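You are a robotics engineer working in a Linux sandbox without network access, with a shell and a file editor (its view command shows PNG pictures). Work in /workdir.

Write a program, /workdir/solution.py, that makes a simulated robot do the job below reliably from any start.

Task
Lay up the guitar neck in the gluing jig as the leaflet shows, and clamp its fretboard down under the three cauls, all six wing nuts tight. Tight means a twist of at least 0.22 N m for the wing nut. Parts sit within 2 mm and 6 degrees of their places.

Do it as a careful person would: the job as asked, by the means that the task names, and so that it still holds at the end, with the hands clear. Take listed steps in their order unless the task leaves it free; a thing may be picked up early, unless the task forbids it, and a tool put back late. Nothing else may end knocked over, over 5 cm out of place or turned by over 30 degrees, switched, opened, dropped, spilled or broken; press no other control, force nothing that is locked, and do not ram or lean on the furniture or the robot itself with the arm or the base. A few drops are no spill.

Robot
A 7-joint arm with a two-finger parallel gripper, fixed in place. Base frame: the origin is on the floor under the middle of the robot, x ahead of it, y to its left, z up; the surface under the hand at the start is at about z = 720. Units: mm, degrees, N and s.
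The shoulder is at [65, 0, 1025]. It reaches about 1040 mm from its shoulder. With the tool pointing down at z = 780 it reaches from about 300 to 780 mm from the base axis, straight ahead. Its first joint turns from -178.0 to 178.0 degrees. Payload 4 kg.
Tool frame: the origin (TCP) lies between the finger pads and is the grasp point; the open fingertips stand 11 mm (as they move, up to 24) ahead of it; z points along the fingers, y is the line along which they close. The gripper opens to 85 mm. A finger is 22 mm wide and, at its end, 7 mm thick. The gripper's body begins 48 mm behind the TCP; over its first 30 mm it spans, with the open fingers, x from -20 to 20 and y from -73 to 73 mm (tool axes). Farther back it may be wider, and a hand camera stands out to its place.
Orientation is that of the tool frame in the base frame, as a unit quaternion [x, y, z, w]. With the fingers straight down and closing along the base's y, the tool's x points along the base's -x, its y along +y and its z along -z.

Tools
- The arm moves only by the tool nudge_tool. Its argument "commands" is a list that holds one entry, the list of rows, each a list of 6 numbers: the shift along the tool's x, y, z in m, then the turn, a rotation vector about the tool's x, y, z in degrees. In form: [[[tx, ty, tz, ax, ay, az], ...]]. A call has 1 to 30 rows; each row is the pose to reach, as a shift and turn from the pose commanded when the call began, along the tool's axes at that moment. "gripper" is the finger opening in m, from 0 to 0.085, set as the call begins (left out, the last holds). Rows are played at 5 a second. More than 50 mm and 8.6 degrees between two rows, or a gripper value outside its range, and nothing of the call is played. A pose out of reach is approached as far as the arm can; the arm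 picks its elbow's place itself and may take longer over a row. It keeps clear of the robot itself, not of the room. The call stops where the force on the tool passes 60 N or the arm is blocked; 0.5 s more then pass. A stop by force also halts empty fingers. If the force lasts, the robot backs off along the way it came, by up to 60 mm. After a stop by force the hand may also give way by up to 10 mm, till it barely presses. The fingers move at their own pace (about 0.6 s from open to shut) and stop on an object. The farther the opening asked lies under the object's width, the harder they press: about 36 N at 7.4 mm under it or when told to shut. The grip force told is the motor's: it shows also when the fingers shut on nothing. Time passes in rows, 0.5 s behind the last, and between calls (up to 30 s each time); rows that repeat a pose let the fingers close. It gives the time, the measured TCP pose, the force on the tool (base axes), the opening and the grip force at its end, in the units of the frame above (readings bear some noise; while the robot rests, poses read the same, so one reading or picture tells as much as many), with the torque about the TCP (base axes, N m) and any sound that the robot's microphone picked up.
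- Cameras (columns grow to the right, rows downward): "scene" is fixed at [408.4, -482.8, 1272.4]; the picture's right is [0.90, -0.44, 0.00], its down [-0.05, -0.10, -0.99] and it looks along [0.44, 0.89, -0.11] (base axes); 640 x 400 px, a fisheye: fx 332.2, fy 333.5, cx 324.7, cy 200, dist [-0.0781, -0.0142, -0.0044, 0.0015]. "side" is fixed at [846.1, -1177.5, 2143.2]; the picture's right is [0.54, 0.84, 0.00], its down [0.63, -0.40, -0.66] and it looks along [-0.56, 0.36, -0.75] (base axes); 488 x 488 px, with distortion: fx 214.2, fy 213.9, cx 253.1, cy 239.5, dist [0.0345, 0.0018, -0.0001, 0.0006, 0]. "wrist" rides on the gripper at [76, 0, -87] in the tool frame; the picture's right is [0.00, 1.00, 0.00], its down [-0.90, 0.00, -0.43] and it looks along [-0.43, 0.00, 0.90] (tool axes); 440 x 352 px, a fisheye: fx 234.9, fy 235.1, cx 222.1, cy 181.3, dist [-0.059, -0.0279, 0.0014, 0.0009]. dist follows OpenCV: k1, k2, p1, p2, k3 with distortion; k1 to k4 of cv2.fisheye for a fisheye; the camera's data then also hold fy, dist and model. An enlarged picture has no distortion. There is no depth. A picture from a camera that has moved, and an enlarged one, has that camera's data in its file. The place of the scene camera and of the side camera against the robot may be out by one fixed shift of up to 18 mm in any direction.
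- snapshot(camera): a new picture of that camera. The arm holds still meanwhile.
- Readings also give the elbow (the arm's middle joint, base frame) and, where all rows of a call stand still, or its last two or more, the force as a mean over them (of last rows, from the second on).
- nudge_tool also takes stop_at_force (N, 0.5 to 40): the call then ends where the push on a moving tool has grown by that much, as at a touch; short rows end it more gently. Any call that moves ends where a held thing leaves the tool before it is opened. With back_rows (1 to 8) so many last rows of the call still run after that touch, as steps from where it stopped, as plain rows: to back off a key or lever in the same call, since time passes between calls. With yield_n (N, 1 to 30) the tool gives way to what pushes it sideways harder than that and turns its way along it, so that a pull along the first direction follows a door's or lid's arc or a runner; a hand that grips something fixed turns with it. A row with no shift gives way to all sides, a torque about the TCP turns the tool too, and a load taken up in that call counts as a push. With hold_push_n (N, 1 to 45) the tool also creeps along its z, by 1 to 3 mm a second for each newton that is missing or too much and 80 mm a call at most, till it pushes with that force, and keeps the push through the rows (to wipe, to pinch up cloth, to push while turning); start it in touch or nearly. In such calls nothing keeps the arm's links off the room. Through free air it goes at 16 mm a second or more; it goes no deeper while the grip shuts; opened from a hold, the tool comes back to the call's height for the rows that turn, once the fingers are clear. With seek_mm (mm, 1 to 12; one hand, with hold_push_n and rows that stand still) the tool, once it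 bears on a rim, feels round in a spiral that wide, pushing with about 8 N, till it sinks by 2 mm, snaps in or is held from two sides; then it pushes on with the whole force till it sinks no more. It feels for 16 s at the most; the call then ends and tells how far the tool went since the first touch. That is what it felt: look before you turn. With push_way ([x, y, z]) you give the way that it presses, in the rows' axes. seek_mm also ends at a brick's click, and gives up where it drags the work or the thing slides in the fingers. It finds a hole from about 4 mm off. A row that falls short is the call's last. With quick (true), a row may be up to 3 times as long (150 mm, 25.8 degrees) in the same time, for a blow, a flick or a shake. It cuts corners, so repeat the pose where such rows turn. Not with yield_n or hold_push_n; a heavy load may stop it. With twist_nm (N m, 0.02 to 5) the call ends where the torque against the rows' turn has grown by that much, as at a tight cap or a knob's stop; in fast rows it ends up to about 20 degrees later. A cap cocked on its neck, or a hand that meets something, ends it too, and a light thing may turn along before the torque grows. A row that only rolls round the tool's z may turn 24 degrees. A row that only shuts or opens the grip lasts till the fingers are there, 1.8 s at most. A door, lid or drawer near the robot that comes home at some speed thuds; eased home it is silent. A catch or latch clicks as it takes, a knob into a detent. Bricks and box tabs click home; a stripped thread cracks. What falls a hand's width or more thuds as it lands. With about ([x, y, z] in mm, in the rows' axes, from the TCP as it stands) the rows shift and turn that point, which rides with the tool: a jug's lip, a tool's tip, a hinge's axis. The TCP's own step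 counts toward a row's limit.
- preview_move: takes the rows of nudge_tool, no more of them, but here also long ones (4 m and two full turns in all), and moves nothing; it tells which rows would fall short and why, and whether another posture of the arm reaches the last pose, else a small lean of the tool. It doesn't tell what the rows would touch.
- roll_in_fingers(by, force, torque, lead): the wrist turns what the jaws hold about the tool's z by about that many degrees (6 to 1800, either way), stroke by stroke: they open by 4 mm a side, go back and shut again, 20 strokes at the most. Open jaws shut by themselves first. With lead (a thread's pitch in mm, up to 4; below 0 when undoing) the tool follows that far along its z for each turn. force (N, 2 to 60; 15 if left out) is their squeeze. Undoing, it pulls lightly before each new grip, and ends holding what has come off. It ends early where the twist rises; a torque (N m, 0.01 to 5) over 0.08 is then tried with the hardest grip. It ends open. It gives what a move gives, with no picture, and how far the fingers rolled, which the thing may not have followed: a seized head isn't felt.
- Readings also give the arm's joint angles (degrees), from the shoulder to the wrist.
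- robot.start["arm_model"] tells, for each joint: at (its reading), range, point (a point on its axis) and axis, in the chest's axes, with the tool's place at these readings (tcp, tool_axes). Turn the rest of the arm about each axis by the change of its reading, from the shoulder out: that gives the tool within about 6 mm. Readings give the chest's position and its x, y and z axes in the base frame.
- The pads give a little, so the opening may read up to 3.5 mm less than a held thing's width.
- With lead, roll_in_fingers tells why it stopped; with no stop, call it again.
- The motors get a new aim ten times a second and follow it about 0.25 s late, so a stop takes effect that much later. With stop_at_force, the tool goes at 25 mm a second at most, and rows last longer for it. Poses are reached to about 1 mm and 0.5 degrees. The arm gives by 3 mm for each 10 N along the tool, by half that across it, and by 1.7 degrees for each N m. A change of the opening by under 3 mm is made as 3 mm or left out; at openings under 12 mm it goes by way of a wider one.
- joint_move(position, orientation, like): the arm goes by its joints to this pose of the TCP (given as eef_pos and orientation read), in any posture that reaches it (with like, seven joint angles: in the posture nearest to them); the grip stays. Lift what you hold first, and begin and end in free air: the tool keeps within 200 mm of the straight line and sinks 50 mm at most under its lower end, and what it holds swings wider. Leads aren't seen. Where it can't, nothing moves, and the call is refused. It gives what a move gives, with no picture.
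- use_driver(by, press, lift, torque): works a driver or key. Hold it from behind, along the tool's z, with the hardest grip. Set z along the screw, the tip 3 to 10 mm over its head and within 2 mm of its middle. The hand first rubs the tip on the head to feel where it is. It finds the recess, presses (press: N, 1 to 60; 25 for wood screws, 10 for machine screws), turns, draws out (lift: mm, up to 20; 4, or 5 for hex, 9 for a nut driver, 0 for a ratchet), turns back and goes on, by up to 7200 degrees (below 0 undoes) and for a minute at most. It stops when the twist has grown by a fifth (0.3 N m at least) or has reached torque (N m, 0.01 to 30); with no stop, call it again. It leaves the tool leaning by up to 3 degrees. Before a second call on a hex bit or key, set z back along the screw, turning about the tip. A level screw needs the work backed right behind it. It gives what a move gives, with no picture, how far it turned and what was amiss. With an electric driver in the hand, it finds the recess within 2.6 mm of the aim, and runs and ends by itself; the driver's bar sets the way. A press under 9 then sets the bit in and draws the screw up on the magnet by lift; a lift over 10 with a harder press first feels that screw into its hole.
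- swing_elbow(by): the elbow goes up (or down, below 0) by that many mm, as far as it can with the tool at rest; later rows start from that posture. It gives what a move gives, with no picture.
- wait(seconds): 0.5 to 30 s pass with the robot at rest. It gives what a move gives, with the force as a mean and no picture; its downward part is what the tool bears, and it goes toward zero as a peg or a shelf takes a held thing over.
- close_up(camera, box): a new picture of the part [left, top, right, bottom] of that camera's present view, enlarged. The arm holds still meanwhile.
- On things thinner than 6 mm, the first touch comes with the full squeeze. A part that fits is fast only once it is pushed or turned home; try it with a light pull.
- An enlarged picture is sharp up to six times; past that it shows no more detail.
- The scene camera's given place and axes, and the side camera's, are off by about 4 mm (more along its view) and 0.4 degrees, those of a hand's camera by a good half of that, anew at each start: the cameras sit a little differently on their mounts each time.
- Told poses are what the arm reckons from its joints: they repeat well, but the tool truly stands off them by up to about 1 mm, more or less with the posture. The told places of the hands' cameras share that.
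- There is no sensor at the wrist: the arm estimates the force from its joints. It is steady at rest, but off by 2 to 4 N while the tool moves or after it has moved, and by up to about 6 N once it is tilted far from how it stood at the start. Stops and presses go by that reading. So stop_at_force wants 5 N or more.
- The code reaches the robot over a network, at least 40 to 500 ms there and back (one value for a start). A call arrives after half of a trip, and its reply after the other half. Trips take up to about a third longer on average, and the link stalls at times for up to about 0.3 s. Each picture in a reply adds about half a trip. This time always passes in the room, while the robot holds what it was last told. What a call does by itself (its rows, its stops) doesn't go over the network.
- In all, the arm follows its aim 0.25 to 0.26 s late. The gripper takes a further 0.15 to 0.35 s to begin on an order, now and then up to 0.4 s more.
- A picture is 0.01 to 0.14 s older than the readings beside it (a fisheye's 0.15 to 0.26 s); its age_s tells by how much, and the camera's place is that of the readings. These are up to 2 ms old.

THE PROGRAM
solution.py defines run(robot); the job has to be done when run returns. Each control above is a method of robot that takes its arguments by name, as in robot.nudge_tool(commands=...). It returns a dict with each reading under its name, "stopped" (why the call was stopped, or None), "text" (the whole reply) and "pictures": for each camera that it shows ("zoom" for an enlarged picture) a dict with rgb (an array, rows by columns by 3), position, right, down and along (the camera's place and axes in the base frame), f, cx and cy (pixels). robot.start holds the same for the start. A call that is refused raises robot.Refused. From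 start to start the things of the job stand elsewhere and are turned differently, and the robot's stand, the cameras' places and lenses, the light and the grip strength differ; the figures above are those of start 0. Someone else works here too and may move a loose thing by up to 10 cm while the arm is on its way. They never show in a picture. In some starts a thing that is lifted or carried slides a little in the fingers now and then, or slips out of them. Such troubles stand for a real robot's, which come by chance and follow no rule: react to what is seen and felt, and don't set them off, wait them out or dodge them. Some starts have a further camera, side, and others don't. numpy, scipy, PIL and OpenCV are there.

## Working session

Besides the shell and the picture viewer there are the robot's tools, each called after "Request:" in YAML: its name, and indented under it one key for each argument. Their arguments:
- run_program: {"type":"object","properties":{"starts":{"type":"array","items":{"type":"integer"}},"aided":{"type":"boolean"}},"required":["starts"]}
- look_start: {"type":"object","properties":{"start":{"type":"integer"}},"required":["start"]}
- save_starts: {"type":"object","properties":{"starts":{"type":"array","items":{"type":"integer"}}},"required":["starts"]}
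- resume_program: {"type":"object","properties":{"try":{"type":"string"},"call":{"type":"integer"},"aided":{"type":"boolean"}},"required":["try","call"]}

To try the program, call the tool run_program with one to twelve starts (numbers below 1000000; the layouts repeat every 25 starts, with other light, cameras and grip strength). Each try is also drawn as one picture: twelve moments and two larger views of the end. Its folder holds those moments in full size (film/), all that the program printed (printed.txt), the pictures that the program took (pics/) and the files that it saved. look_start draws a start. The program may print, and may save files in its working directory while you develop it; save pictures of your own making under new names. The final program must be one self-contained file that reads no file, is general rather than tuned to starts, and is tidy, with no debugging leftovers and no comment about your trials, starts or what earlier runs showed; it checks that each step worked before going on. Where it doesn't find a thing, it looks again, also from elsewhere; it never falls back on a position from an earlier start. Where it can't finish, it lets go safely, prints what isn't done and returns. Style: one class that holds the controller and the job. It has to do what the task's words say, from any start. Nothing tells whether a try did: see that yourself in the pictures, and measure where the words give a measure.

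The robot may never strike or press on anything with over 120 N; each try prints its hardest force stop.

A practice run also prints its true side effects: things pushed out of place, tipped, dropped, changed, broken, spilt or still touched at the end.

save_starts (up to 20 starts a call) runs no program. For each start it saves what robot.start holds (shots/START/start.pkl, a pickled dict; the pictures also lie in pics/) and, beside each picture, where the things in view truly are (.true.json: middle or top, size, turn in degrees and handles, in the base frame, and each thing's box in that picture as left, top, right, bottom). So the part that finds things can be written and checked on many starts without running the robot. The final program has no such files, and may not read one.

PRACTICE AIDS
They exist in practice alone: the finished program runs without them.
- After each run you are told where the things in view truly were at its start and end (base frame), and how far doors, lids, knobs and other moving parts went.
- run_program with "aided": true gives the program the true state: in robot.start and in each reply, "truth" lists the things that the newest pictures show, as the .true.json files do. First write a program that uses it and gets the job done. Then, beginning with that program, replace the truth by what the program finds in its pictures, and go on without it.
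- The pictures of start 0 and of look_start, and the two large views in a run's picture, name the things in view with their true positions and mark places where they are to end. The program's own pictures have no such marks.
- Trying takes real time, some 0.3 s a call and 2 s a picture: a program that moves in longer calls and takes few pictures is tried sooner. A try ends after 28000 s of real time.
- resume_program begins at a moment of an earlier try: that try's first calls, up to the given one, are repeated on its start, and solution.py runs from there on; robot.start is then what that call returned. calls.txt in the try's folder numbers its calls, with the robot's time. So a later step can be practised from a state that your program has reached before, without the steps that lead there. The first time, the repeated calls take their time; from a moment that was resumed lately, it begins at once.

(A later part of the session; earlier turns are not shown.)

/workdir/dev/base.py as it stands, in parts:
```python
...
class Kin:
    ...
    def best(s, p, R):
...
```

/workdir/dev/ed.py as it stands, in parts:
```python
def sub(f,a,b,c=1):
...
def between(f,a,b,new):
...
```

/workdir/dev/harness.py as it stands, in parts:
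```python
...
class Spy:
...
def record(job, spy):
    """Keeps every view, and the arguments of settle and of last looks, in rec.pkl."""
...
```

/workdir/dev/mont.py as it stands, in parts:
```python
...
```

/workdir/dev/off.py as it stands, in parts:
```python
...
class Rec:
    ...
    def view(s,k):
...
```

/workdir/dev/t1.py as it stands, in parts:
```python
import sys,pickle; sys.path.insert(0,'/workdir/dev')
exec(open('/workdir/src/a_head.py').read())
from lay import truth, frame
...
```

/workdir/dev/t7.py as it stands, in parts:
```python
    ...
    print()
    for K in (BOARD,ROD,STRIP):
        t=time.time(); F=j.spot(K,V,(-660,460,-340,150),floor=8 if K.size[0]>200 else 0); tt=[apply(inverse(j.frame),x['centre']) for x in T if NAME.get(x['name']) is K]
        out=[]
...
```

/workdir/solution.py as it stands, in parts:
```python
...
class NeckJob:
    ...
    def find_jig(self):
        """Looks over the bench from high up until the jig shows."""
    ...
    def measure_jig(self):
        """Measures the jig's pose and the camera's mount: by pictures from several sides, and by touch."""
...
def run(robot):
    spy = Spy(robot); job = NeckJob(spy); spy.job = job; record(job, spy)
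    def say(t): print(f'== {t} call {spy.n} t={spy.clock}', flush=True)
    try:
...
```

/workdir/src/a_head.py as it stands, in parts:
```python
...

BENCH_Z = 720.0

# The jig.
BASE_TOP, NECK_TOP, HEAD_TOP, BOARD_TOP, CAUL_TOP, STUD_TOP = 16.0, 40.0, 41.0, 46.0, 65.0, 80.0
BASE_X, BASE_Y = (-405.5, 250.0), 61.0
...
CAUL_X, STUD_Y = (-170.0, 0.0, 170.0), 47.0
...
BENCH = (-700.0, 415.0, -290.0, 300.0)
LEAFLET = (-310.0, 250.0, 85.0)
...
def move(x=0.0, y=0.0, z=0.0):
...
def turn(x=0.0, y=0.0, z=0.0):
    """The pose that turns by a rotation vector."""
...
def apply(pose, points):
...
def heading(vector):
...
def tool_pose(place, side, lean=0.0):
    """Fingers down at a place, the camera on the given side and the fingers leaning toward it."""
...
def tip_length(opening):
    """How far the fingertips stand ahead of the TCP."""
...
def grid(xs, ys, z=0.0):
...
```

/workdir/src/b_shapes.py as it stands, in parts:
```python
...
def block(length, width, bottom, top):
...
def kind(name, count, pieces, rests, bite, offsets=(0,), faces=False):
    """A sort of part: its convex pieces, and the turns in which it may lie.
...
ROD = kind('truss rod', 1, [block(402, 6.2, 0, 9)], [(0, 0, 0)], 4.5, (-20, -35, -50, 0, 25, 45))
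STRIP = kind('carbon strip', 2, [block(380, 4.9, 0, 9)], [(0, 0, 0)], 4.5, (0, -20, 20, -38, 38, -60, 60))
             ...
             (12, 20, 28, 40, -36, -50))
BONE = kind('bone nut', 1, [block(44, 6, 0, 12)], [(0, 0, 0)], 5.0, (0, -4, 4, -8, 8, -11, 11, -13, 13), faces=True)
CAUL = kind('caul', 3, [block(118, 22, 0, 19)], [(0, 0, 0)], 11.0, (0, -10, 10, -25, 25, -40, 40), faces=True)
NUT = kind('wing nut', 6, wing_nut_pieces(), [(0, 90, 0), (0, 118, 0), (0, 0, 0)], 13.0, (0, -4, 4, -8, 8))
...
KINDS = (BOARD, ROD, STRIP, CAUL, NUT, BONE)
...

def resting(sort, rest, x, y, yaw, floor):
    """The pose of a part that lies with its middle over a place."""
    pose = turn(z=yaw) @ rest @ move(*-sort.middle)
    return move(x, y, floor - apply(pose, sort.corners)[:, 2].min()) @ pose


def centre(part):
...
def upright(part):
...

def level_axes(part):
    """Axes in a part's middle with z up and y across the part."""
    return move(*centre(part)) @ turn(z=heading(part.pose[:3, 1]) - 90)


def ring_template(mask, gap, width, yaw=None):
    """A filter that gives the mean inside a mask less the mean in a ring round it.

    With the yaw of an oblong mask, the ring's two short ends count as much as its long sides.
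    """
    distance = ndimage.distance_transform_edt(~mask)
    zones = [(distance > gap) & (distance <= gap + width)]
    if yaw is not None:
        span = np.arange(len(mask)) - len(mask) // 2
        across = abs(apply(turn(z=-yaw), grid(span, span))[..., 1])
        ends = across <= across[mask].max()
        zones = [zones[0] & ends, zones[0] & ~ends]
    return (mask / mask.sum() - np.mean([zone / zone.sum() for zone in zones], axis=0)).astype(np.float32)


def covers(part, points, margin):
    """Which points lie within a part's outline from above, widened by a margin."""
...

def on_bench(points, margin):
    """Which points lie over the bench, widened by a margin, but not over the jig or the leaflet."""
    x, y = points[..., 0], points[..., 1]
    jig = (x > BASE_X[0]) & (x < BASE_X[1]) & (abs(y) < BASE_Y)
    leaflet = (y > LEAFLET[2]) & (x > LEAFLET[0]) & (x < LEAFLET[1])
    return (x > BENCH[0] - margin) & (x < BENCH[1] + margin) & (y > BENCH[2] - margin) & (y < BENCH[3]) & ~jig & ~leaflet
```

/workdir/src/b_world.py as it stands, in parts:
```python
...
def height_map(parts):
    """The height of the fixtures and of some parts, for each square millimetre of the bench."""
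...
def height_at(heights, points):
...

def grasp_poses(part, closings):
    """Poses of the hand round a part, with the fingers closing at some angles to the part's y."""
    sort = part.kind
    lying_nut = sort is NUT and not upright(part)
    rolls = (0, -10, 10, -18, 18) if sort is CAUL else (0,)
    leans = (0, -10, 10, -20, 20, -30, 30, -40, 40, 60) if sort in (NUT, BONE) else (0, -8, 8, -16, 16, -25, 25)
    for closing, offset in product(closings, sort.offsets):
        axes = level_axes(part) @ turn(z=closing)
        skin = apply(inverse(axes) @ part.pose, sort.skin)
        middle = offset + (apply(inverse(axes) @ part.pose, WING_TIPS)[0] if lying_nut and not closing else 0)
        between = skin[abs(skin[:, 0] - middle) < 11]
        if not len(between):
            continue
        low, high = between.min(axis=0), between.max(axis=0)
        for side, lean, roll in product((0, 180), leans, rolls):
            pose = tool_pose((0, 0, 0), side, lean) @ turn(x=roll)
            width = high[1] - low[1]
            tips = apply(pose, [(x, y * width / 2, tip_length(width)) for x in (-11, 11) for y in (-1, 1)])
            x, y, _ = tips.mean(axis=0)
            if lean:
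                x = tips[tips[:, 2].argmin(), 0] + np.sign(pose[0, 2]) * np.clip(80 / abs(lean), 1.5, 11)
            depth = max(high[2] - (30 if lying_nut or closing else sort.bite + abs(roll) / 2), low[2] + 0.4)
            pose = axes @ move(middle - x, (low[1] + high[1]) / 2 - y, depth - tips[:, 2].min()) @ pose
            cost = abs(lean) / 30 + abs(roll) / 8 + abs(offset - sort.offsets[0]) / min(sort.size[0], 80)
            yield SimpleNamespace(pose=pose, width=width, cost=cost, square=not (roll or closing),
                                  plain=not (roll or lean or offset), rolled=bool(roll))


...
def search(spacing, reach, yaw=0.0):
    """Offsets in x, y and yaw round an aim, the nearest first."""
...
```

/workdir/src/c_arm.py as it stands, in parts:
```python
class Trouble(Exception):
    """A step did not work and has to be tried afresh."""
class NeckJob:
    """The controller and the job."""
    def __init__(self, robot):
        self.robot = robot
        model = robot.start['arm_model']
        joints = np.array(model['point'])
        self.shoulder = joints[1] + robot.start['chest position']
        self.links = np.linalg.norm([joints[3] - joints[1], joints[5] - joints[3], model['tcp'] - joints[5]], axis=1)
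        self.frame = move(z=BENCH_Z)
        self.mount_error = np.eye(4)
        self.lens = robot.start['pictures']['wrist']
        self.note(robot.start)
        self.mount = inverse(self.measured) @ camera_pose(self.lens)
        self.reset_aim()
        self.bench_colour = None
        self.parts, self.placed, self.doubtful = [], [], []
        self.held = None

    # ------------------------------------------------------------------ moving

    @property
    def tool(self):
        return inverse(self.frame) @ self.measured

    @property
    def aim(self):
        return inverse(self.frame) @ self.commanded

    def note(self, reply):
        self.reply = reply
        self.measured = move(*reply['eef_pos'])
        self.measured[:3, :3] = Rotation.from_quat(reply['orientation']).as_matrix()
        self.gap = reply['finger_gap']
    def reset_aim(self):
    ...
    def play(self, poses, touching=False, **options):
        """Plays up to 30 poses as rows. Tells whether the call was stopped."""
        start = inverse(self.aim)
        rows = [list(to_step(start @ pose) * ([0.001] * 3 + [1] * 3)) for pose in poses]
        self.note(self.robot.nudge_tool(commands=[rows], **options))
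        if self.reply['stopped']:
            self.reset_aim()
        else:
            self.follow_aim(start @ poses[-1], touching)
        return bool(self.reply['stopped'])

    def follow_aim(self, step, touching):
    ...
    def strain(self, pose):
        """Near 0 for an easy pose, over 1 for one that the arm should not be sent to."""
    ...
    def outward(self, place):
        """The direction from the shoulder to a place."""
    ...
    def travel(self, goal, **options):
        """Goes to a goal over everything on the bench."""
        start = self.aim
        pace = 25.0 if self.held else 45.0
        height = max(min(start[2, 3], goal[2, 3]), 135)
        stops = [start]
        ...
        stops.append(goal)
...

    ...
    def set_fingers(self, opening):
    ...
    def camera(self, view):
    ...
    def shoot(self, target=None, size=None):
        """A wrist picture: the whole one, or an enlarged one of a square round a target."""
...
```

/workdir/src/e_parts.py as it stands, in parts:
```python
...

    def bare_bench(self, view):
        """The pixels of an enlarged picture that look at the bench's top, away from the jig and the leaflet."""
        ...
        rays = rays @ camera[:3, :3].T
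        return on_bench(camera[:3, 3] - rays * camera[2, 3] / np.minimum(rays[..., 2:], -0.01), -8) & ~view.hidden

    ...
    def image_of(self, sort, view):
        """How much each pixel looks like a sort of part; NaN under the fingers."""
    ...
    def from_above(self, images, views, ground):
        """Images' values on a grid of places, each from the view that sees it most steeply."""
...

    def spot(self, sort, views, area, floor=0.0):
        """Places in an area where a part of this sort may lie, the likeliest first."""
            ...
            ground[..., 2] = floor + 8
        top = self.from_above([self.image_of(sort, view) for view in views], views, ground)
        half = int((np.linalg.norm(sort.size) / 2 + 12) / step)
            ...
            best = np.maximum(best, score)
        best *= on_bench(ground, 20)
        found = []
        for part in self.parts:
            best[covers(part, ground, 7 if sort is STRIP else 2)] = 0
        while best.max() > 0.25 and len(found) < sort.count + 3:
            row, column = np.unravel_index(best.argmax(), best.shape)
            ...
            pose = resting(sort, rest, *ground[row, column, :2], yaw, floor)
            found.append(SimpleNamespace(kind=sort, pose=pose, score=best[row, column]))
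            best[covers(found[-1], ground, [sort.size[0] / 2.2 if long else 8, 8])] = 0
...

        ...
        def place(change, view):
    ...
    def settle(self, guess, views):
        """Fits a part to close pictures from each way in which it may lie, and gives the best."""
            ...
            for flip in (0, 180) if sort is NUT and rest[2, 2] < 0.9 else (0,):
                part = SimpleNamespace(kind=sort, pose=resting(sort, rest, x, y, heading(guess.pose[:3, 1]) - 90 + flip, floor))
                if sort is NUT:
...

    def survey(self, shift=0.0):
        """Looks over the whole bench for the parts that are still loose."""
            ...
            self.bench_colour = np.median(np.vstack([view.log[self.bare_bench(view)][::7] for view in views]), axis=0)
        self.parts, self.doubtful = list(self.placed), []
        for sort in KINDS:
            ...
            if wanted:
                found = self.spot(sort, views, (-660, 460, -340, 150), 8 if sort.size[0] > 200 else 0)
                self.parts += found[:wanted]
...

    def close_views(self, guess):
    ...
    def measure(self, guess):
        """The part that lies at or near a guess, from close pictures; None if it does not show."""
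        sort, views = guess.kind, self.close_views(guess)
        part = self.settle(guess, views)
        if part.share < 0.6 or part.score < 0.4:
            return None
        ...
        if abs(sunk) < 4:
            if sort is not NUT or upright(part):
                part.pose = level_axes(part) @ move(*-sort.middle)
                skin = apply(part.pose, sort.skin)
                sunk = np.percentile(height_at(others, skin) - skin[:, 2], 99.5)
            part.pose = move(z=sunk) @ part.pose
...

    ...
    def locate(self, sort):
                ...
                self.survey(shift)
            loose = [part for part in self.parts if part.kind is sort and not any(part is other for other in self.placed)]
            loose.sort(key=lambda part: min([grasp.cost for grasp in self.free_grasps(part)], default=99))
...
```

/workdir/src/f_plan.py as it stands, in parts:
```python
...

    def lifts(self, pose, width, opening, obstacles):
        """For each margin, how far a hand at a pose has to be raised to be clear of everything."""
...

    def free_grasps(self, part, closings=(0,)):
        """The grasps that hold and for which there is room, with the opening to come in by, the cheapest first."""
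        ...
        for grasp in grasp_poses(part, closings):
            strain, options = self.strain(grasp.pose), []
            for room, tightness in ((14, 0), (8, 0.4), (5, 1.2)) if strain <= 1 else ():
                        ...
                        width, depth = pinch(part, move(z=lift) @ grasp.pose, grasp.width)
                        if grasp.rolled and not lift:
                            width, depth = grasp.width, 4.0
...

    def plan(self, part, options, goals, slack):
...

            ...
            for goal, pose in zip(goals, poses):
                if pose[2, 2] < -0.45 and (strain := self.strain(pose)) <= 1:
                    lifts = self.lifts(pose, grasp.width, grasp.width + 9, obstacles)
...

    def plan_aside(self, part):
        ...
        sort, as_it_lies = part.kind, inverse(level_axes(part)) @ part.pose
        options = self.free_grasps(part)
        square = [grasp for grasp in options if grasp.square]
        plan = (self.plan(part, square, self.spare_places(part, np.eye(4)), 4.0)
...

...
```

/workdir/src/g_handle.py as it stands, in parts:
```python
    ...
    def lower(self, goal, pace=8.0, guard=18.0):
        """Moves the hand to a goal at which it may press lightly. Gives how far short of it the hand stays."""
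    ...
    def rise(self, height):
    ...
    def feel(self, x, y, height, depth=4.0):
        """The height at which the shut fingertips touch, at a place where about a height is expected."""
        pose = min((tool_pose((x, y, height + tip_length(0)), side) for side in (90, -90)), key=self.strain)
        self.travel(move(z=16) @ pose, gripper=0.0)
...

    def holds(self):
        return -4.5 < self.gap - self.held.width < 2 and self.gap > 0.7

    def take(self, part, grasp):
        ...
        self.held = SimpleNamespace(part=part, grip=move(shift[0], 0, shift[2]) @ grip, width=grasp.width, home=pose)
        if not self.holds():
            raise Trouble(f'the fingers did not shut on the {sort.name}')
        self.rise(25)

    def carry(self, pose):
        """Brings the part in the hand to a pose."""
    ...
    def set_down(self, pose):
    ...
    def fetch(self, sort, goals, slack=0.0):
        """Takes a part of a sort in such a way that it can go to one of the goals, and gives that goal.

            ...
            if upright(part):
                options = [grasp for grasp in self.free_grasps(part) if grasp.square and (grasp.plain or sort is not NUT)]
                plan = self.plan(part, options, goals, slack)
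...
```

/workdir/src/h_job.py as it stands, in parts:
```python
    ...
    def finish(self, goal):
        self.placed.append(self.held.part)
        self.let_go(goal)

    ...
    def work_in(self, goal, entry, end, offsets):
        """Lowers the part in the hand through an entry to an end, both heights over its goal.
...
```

```bash
cd /workdir && cat > dev/mv.sh <<'E'
#!/bin/bash
# mv.sh run from to [width]
awk -v a=$2 -v b=$3 '$1>=a && $1<=b' /workdir/runs/$1*/moves.txt | sed -E "s/nudge_tool//; s/'commands'/n/; s/'stop_at_force'/saf/; s/'gripper'/g/; s/np.float64\(([0-9.]{1,6})[0-9]*\)/\1/g; s/'mean force: \[[^]]*\]',? ?//; s/ None \[\]//; s/, /,/g" | grep -v close_up | cut -c1-${4:-200}
E
chmod +x dev/mv.sh; dev/mv.sh 014_start0 133 139 400; dev/mv.sh 014_start7 58 66 400; tail -3 runs/014_start0/calls.txt | cut -c1-300; python3 dev/mont.py pics/m.png 4 0.8 $(ls runs/014_start0/pics/*.png | tail -4)
```

```text
134 316.4  {n: 21,g: 0.0200} p [296.1,-170.9,63.0] F [0.9,-0.7,-0.6] T [0.15,-0.01,-0.11] gap 19.6 0.0 [22,47,21,91,-21,46,-17]
136 318.9  {n: 6,saf: 12} p [296.3,-170.5,31.2] F [0.0,-1.4,-1.4] T [0.09,-0.03,0.08] gap 19.6 0.0 [22,50,20,91,-22,42,-16]
137 320.2  {n: 1,g: 0.0} p [296.3,-170.4,31.5] F [0.1,-1.3,-1.2] T [0.08,-0.05,0.07] gap 6.0 34.4 [22,50,20,91,-22,42,-16]
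138 321.7  {n: 4} p [296.3,-170.5,56.3] F [-1.8,0.3,-0.4] T [0.03,-0.47,-0.2] gap 0.0 29.2 [22,48,20,91,-21,46,-17] stopped in row 4: the held thing left the tool; the commanded pose is now the measured one ['stopped in row 4: the held thing left the tool; the commanded pose is now the measured one']
139 snapshot {'camera': 'wrist'}
58 130.2  {n: 4} p [-29.4,-0.1,97.6] F [0.1,0.3,-0.4] T [-0.11,-0.02,0.07] gap 18.0 0.1 [33,57,22,59,-20,67,-58]
59 134.2  {n: 17,g: 0.0} p [-169.2,-0.3,80.3] F [-0.6,0.3,0.7] T [-0.13,-0.16,0.09] gap 0.0 30.3 [38,53,2,69,-2,58,9]
60 136.5  {n: 8,saf: 18.0} p [-169.0,0.1,64.2] F [-2.5,-1.6,7.3] T [-0.01,-0.05,0.06] gap 0.0 29.9 [38,55,2,69,-2,56,9]
61 137.7  {n: 3} p [-169.1,-0.2,80.1] F [0.8,0.2,0.0] T [0.01,0.17,0.1] gap 0.0 31.0 [38,53,2,69,-2,58,9]
62 141.3  {n: 14,g: 0.0} p [157.5,-1.0,135.3] F [-0.1,0.1,0.0] T [-0.02,-0.03,0.06] gap 0.0 30.5 [10,78,5,2,-5,99,35] None ['out of reach,approached as far as the arm can: row 10 (row 10: joint 4 at its end (1 is at the shoulder); short by 23.0 mm and 0.0 degrees)']
63 143.9  {n: 4} p [172.2,-1.7,98.7] F [1.2,0.9,1.5] T [-0.03,0.23,0.06] gap 0.0 31.4 [10,81,12,2,-12,96,36] None ['out of reach,approached as far as the arm can: row 2 (row 2: joint 4 at its end (1 is at the shoulder); short by 20.0 mm and 1.0 degrees)']
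64 145.1  {n: 3} p [175.4,-2.5,89.1] F [-1.1,-0.3,2.3] T [-0.02,-0.13,0.07] gap 0.0 30.3 [9,82,12,2,-12,96,36] None ['out of reach,approached as far as the arm can: row 1 (row 1: joint 4 at its end (1 is at the shoulder); short by 11.0 mm and 1.0 degrees)']
65 146.0  {n: 3} p [176.7,-2.8,85.3] F [-0.9,0.2,-0.8] T [-0.05,-0.07,0.0] gap 0.0 30.6 [9,82,12,2,-12,96,36] None ['out of reach,approached as far as the arm can: row 1 (row 1: joint 4 at its end (1 is at the shoulder); short by 7.0 mm and 1.0 degrees)']
66 snapshot {'camera': 'wrist'}
137 320.2 s nudge_tool
138 321.7 s nudge_tool
139 321.8 s snapshot
```

View /workdir/pics/m.png

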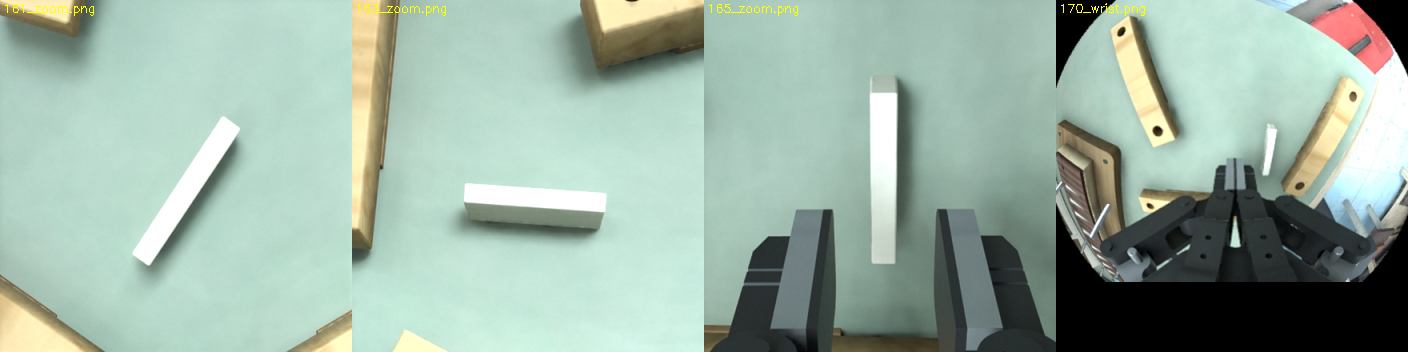

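```bash
cd /workdir && python3 - <<'E'
exec(open('/workdir/dev/ed.py').read())
sub('b_shapes.py',"[block(44, 6, 0, 12)], [(0, 0, 0)]","[block(44, 6, 0, 12)], [(0, 0, 0), (90, 0, 0)]")
between('b_shapes.py','def level_axes(','def ring_template','''def level_axes(part):
    """Axes in a part's middle with z up, and x along a bar or y along a wing nut's wings."""
    yaw = heading(part.pose[:3, 1]) - 90 if part.kind is NUT else heading(part.pose[:3, 0])
    return move(*centre(part)) @ turn(z=yaw)


''')
between('b_shapes.py','def on_bench(',None,'''def on_jig(points):
    return (points[..., 0] > BASE_X[0]) & (points[..., 0] < BASE_X[1]) & (abs(points[..., 1]) < BASE_Y)


def on_bench(points, margin):
    """Which points lie over the bench, widened by a margin, but not over the leaflet."""
    x, y = points[..., 0], points[..., 1]
    leaflet = (y > LEAFLET[2]) & (x > LEAFLET[0]) & (x < LEAFLET[1])
    return (x > BENCH[0] - margin) & (x < BENCH[1] + margin) & (y > BENCH[2] - margin) & (y < BENCH[3]) & ~leaflet


''')
sub('e_parts.py','''        return on_bench(camera[:3, 3] - rays * camera[2, 3] / np.minimum(rays[..., 2:], -0.01), -8) & ~view.hidden''',
'''        ground = camera[:3, 3] - rays * camera[2, 3] / np.minimum(rays[..., 2:], -0.01)
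        return on_bench(ground, -8) & ~on_jig(ground) & ~view.hidden''')
between('e_parts.py','    def spot(','        top = self.from_above([self.image_of(sort, view) for','''    def spot(self, sort, views, area):
        """Places in an area where a part of this sort may lie, the likeliest first."""
        long = sort.size[0] > 200
        step = 2.0 if long else 1.0
        ground = grid(np.arange(area[0], area[1], step), np.arange(area[2], area[3], step))
        floors = cv2.morphologyEx(height_map(self.placed), cv2.MORPH_OPEN, np.ones((20, 20)))
        floors = np.where(on_jig(ground), height_at(floors, ground), 8 if long else 0)
        ground[..., 2] = floors + (8 if sort is NUT else sort.size[2] * 0.8)
''')
sub('e_parts.py','''        best *= on_bench(ground, 20)
''','''        best *= on_bench(ground, 20) * np.where(on_jig(ground), 0.7, 1)
''')
sub('e_parts.py','''        for part in self.parts:
            best[covers(part, ground, 7 if sort is STRIP else 2)] = 0''','''        for part in self.parts:
            if part.kind in (sort, CAUL, NUT, BONE) or not on_jig(centre(part)):
                best[covers(part, ground, 7 if sort is STRIP else 2)] = 0''')
sub('e_parts.py','yaw, floor)\n            found','yaw, floors[row, column])\n            found')
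sub('e_parts.py',', 8 if sort.size[0] > 200 else 0)',')')
sub('e_parts.py','heading(guess.pose[:3, 1]) - 90 + flip','heading(level_axes(guess)[:3, 0]) + flip')
sub('e_parts.py','''        sort, views = guess.kind, self.close_views(guess)
        part = self.settle(guess, views)
''','''        sort, views = guess.kind, self.close_views(guess)
        part = self.settle(guess, views)
''')
sub('e_parts.py','''            if sort is not NUT or upright(part):
                part.pose = level_axes(part) @ move(*-sort.middle)
''','''            if sort is not NUT or upright(part):
                rest = max(sort.rests, key=lambda rest: rest[2, :3] @ part.pose[2, :3])
                part.pose = level_axes(part) @ rest @ move(*-sort.middle)
''')
sub('e_parts.py','not any(part is other for other in self.placed)','not part.placed')
sub('e_parts.py','SimpleNamespace(kind=sort, pose=pose, score=best[row, column])','SimpleNamespace(kind=sort, pose=pose, placed=False, score=best[row, column])')
sub('e_parts.py','part = SimpleNamespace(kind=sort, pose=resting(sort, rest, x, y, heading(level_axes(guess)[:3, 0]) + flip, floor))',
 'pose = resting(sort, rest, x, y, heading(level_axes(guess)[:3, 0]) + flip, floor)\n                part = SimpleNamespace(kind=sort, pose=pose, placed=False)')
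sub('e_parts.py','list(self.placed), []','self.placed, []')
sub('c_arm.py','self.parts, self.placed, self.doubtful = [], [], []','self.parts, self.doubtful = [], []')
sub('e_parts.py','    def bare_bench(','''    @property
    def placed(self):
        return [part for part in self.parts if part.placed]

    def bare_bench(''')
sub('b_world.py','''square=not (roll or closing),
                                  plain=not (roll or lean or offset), rolled=bool(roll))''','''closing=closing, offset=offset, roll=roll,
                                  square=not roll and closing in ((0, 90) if sort is BONE else (0,)))''')
sub('f_plan.py','grasp.rolled','grasp.roll')
sub('f_plan.py','''        options = self.free_grasps(part)
        square''','''        options = self.free_grasps(part, (0, 90) if sort is BONE else (0,))
        square''')
sub('f_plan.py','strain, options = self.strain(grasp.pose), []','strain, options = self.working_strain(grasp.pose), []')
sub('f_plan.py','(strain := self.strain(pose))','(strain := self.working_strain(pose))')
sub('f_plan.py','    def lifts(','''    def working_strain(self, pose):
        """The strain at a pose that the hand comes down to from the height at which it travels."""
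        return max(self.strain(pose), self.strain(move(z=TRAVEL_Z - pose[2, 3]) @ pose) - 0.04)

    def lifts(''')
sub('c_arm.py','goal[2, 3]), 135)','goal[2, 3]), TRAVEL_Z)')
sub('a_head.py','BENCH_Z = 720.0','BENCH_Z = 720.0\nTRAVEL_Z = 135.0')
sub('g_handle.py','''if grasp.square and (grasp.plain or sort is not NUT)]''','''
                           if grasp.square and not grasp.closing and not (sort is NUT and grasp.offset)]''')
between('g_handle.py','        pose = min((tool_pose((x, y, height','    def holds','''        poses = [fingertip_pose((x, y, height), side, lean) for lean in (0, 10, 20, 30)
                 for side in ((90, -90) if not lean else (self.outward((x, y)), 90))]
        pose = min(poses, key=lambda pose: max(self.working_strain(pose), 0.8))
        self.travel(move(z=16) @ pose, gripper=0.0)
        self.lower(move(z=-depth) @ pose, 4.0)
        touched = apply(self.tool, FINGERTIPS)[:, 2].min()
        self.rise(20)
        return touched

''')
sub('b_world.py','def grasp_poses(','''FINGERTIPS = np.array([(x, y, tip_length(0)) for x in (-11, 11) for y in (-7.5, 7.5)])


def fingertip_pose(place, side, lean):
    """The tool's pose with the lowest part of its shut fingertips at a place."""
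    pose = tool_pose((0, 0, 0), side, lean)
    corners = apply(pose, FINGERTIPS)
    return move(*place - corners[corners[:, 2] < corners[:, 2].min() + 0.1].mean(axis=0)) @ pose


def grasp_poses(''')
sub('h_job.py','        self.placed.append(self.held.part)\n','        self.held.part.placed = True\n')
sub('g_handle.py','''        if not self.holds():
            raise Trouble(f'the {self.held.part.kind.name} has slipped out')
''','''        if not self.holds():
            raise Trouble(f'the {self.held.part.kind.name} has slipped out')
        self.shoot(apply(self.tool, (10, 0, 20)), 110)
''')
sub('c_arm.py','''        if self.reply['stopped']:
            self.reset_aim()
''','''        if self.reply['stopped']:
            self.reset_aim()
            if self.held and 'left the tool' in self.reply['stopped']:
                lost, self.held = self.held.part, None
                raise Trouble(f'the {lost.kind.name} slipped out of the fingers')
''')
E
cat >> src/h_job.py <<'E'
    def start_nut(self, x, y):
        goal = self.fetch(NUT, [move(x, y, STUD_TOP - 8) @ turn(z=yaw) for yaw in range(0, 360, 15)])
        self.carry(move(z=16) @ goal)
        self.work_in(goal, 8, 0, search(1.4, 4))
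        return goal

    def recover(self):
        """Puts back what is in the hand, gets clear and looks afresh where everything lies."""
        held = self.held
        if held and self.holds():
            self.rise(40)
            self.set_down(held.home @ held.grip)
        else:
            self.held = None
            if self.tool[2, 3] < TRAVEL_Z - 10:
                self.set_fingers(min(self.gap + 10, 85))
                self.rise(40)
        self.survey()

    def attempt(self, step, *arguments):
        """Tries a step until it works. Tells whether it did."""
        for attempt in range(7):
            try:
                if attempt:
                    self.recover()
                step(*arguments)
                return True
            except (Trouble, self.robot.Refused) as trouble:
                print(f'Trying again: {trouble}.')
        return False

E
cat >> dev/harness.py <<'E'
def dump_state(job):
    part = lambda p: dict(vars(p), kind=p.kind.name)
    held = job.held and dict(vars(job.held), part=[p is job.held.part for p in job.parts].index(True))
    return dict(frame=job.frame, mount_error=job.mount_error, bench_colour=job.bench_colour, commanded=job.commanded, mount=job.mount,
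                lens=dict(job.lens, rgb=np.zeros((352, 440, 0))), shoulder=job.shoulder, links=job.links), [part(p) for p in job.parts], held
def load_state(spy, state):
    job = NeckJob.__new__(NeckJob); job.robot = spy; vars(job).update(state[0]); byname = {k.name: k for k in KINDS}
    job.note(spy.start); job.aim_doubt = np.diag([0.3] * 3 + [0.1] * 3) ** 2; job.doubtful = []
    job.parts = [SimpleNamespace(**dict(p, kind=byname[p['kind']])) for p in state[1]]
    job.held = state[2] and SimpleNamespace(**dict(state[2], part=job.parts[state[2]['part']]))
    return job
def begin(robot, state=None):
    spy = Spy(robot); job = load_state(spy, pickle.loads(__import__('base64').b64decode(state))) if state else NeckJob(spy); spy.job = job; record(job, spy)
    spy.clock = robot.start['clock']
    def say(t):
        print(f'== {t} call {spy.n} t={spy.clock}', flush=True); pickle.dump(dump_state(job), open(f'state{spy.n}.pkl', 'wb'))
    return spy, job, say
E
cat > dev/mkstate.py <<'E'
import sys,glob,base64
d=glob.glob(f'/workdir/runs/{sys.argv[1]}*')[0]
open('/workdir/dev/state.py','w').write('STATE = %r\n'%base64.b64encode(open(f'{d}/state{sys.argv[2]}.pkl','rb').read()))
E
echo 'STATE = None' > dev/state.py
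cat > dev/build.sh <<'E'
#!/bin/bash
# build.sh [experiment]  -> solution.py
cd /workdir
if [ -z "$1" ]; then cat src/*.py > solution.py; else cat src/*.py dev/harness.py dev/state.py dev/$1.py > solution.py; fi
python3 -m py_compile solution.py && python3 -m pyflakes solution.py 2>/dev/null | grep -i undefined; wc -l solution.py
E
cat > dev/exp_a.py <<'E'
def run(robot):
    spy, job, say = begin(robot)
    try:
        job.find_jig(); job.measure_jig(); job.survey(); say('survey')
        steps = [(job.lay_in_channel, ROD, 5.7, 0), (job.lay_in_channel, STRIP, 10, 14), (job.lay_in_channel, STRIP, 10, -14), (job.lay_board,), (job.stand_bone,)]
        for step in steps + [(job.lay_caul, x) for x in CAUL_X] + [(job.start_nut, 170, 47)]:
            ok = job.attempt(*step); say(step[0].__name__)
            if not ok: break
    except Exception: traceback.print_exc(file=__import__('sys').stdout)
E
sed -i 's/,floor=8 if K.size\[0\]>200 else 0//' dev/t7.py dev/t12.py; sed -i 's/for K in (BOARD,ROD,STRIP):/for K in KINDS:/' dev/t7.py
python3 dev/t7.py 0 1 2 3 4 5 > /tmp/a.txt 2>&1 & python3 dev/t7.py 6 7 8 9 10 11 > /tmp/b.txt 2>&1; wait; cat /tmp/a.txt /tmp/b.txt | grep -v leaflet | grep -v '^start' | sed -E 's/\| +caul/\n   caul/' | grep -v fretb; dev/build.sh exp_a
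```

```text
   caul 0.87 0.84 0.77 0.53:X(371,-309) |   wing  0.94 0.92 0.90 0.86 0.84 0.79 0.30:X(311,-111) |   bone  0.81 0.49:X(434,-250) |
   caul 0.89 0.87 0.86 0.48:X(385,-309) |   wing  0.93 0.83 0.80 0.78 0.76 0.67 0.26:X(376,-194) |   bone  0.84 0.56:X(-388,132) |
   caul 0.85 0.85 0.82 0.49:X(416,-293) |   wing  0.77 0.76 0.73 0.71:4 0.71 0.70 0.30:X(364,113) |   bone  0.76 0.52:X(375,-309) |
   caul 0.88 0.86 0.85 0.48:X(393,-309) |   wing  0.91 0.89 0.85 0.84 0.83 0.74 |   bone  0.86 0.60:X(429,-271) |
   caul 0.87 0.85 0.85 0.48:X(391,-309) |   wing  0.90 0.90 0.90 0.89 0.78 0.76 0.28:X(391,-145) |   bone  0.66 0.50:X(428,-270) |
   caul 0.84 0.83 0.78 0.48:X(391,-309) |   wing  0.88 0.85 0.84 0.83 0.80:3 0.72 |   bone  0.83 0.49:X(434,-292) |
   caul 0.90 0.87 0.83 0.48:X(390,-309) |   wing  0.88:X(-491,-254) 0.88 0.85 0.82 0.78 0.73 |   bone  0.90 0.54:X(429,-272) |
   caul 0.87 0.86 0.83 0.48:X(412,-299) |   wing  0.92 0.90 0.89 0.89 0.85 0.83 0.26:X(-561,-173) |   bone  0.90 0.50:X(434,-293) |
   caul 0.86 0.85 0.84 0.48:X(387,-305) |   wing  0.86 0.85 0.85 0.84 0.82 0.81 0.25:X(226,-188) |   bone  0.82 0.51:X(428,-268) |
   caul 0.87 0.71 0.69 0.49:X(414,-299) |   wing  0.91 0.91 0.91 0.89 0.86 0.82 0.35:X(400,-155) |   bone  0.57 0.47:X(434,-293) |
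   caul 0.88 0.85 0.84 0.48:X(388,-309) |   wing  0.86 0.84 0.81 0.79 0.77 0.69 0.25:X(339,-133) |   bone  0.85 0.53:X(427,-271) |
   caul 0.86 0.85 0.85 0.48:X(415,-295) |   wing  0.93 0.91 0.90 0.90 0.89 0.79 0.32:X(408,-232) |   bone  0.70 0.50:X(427,-265) |
1370 solution.py
```

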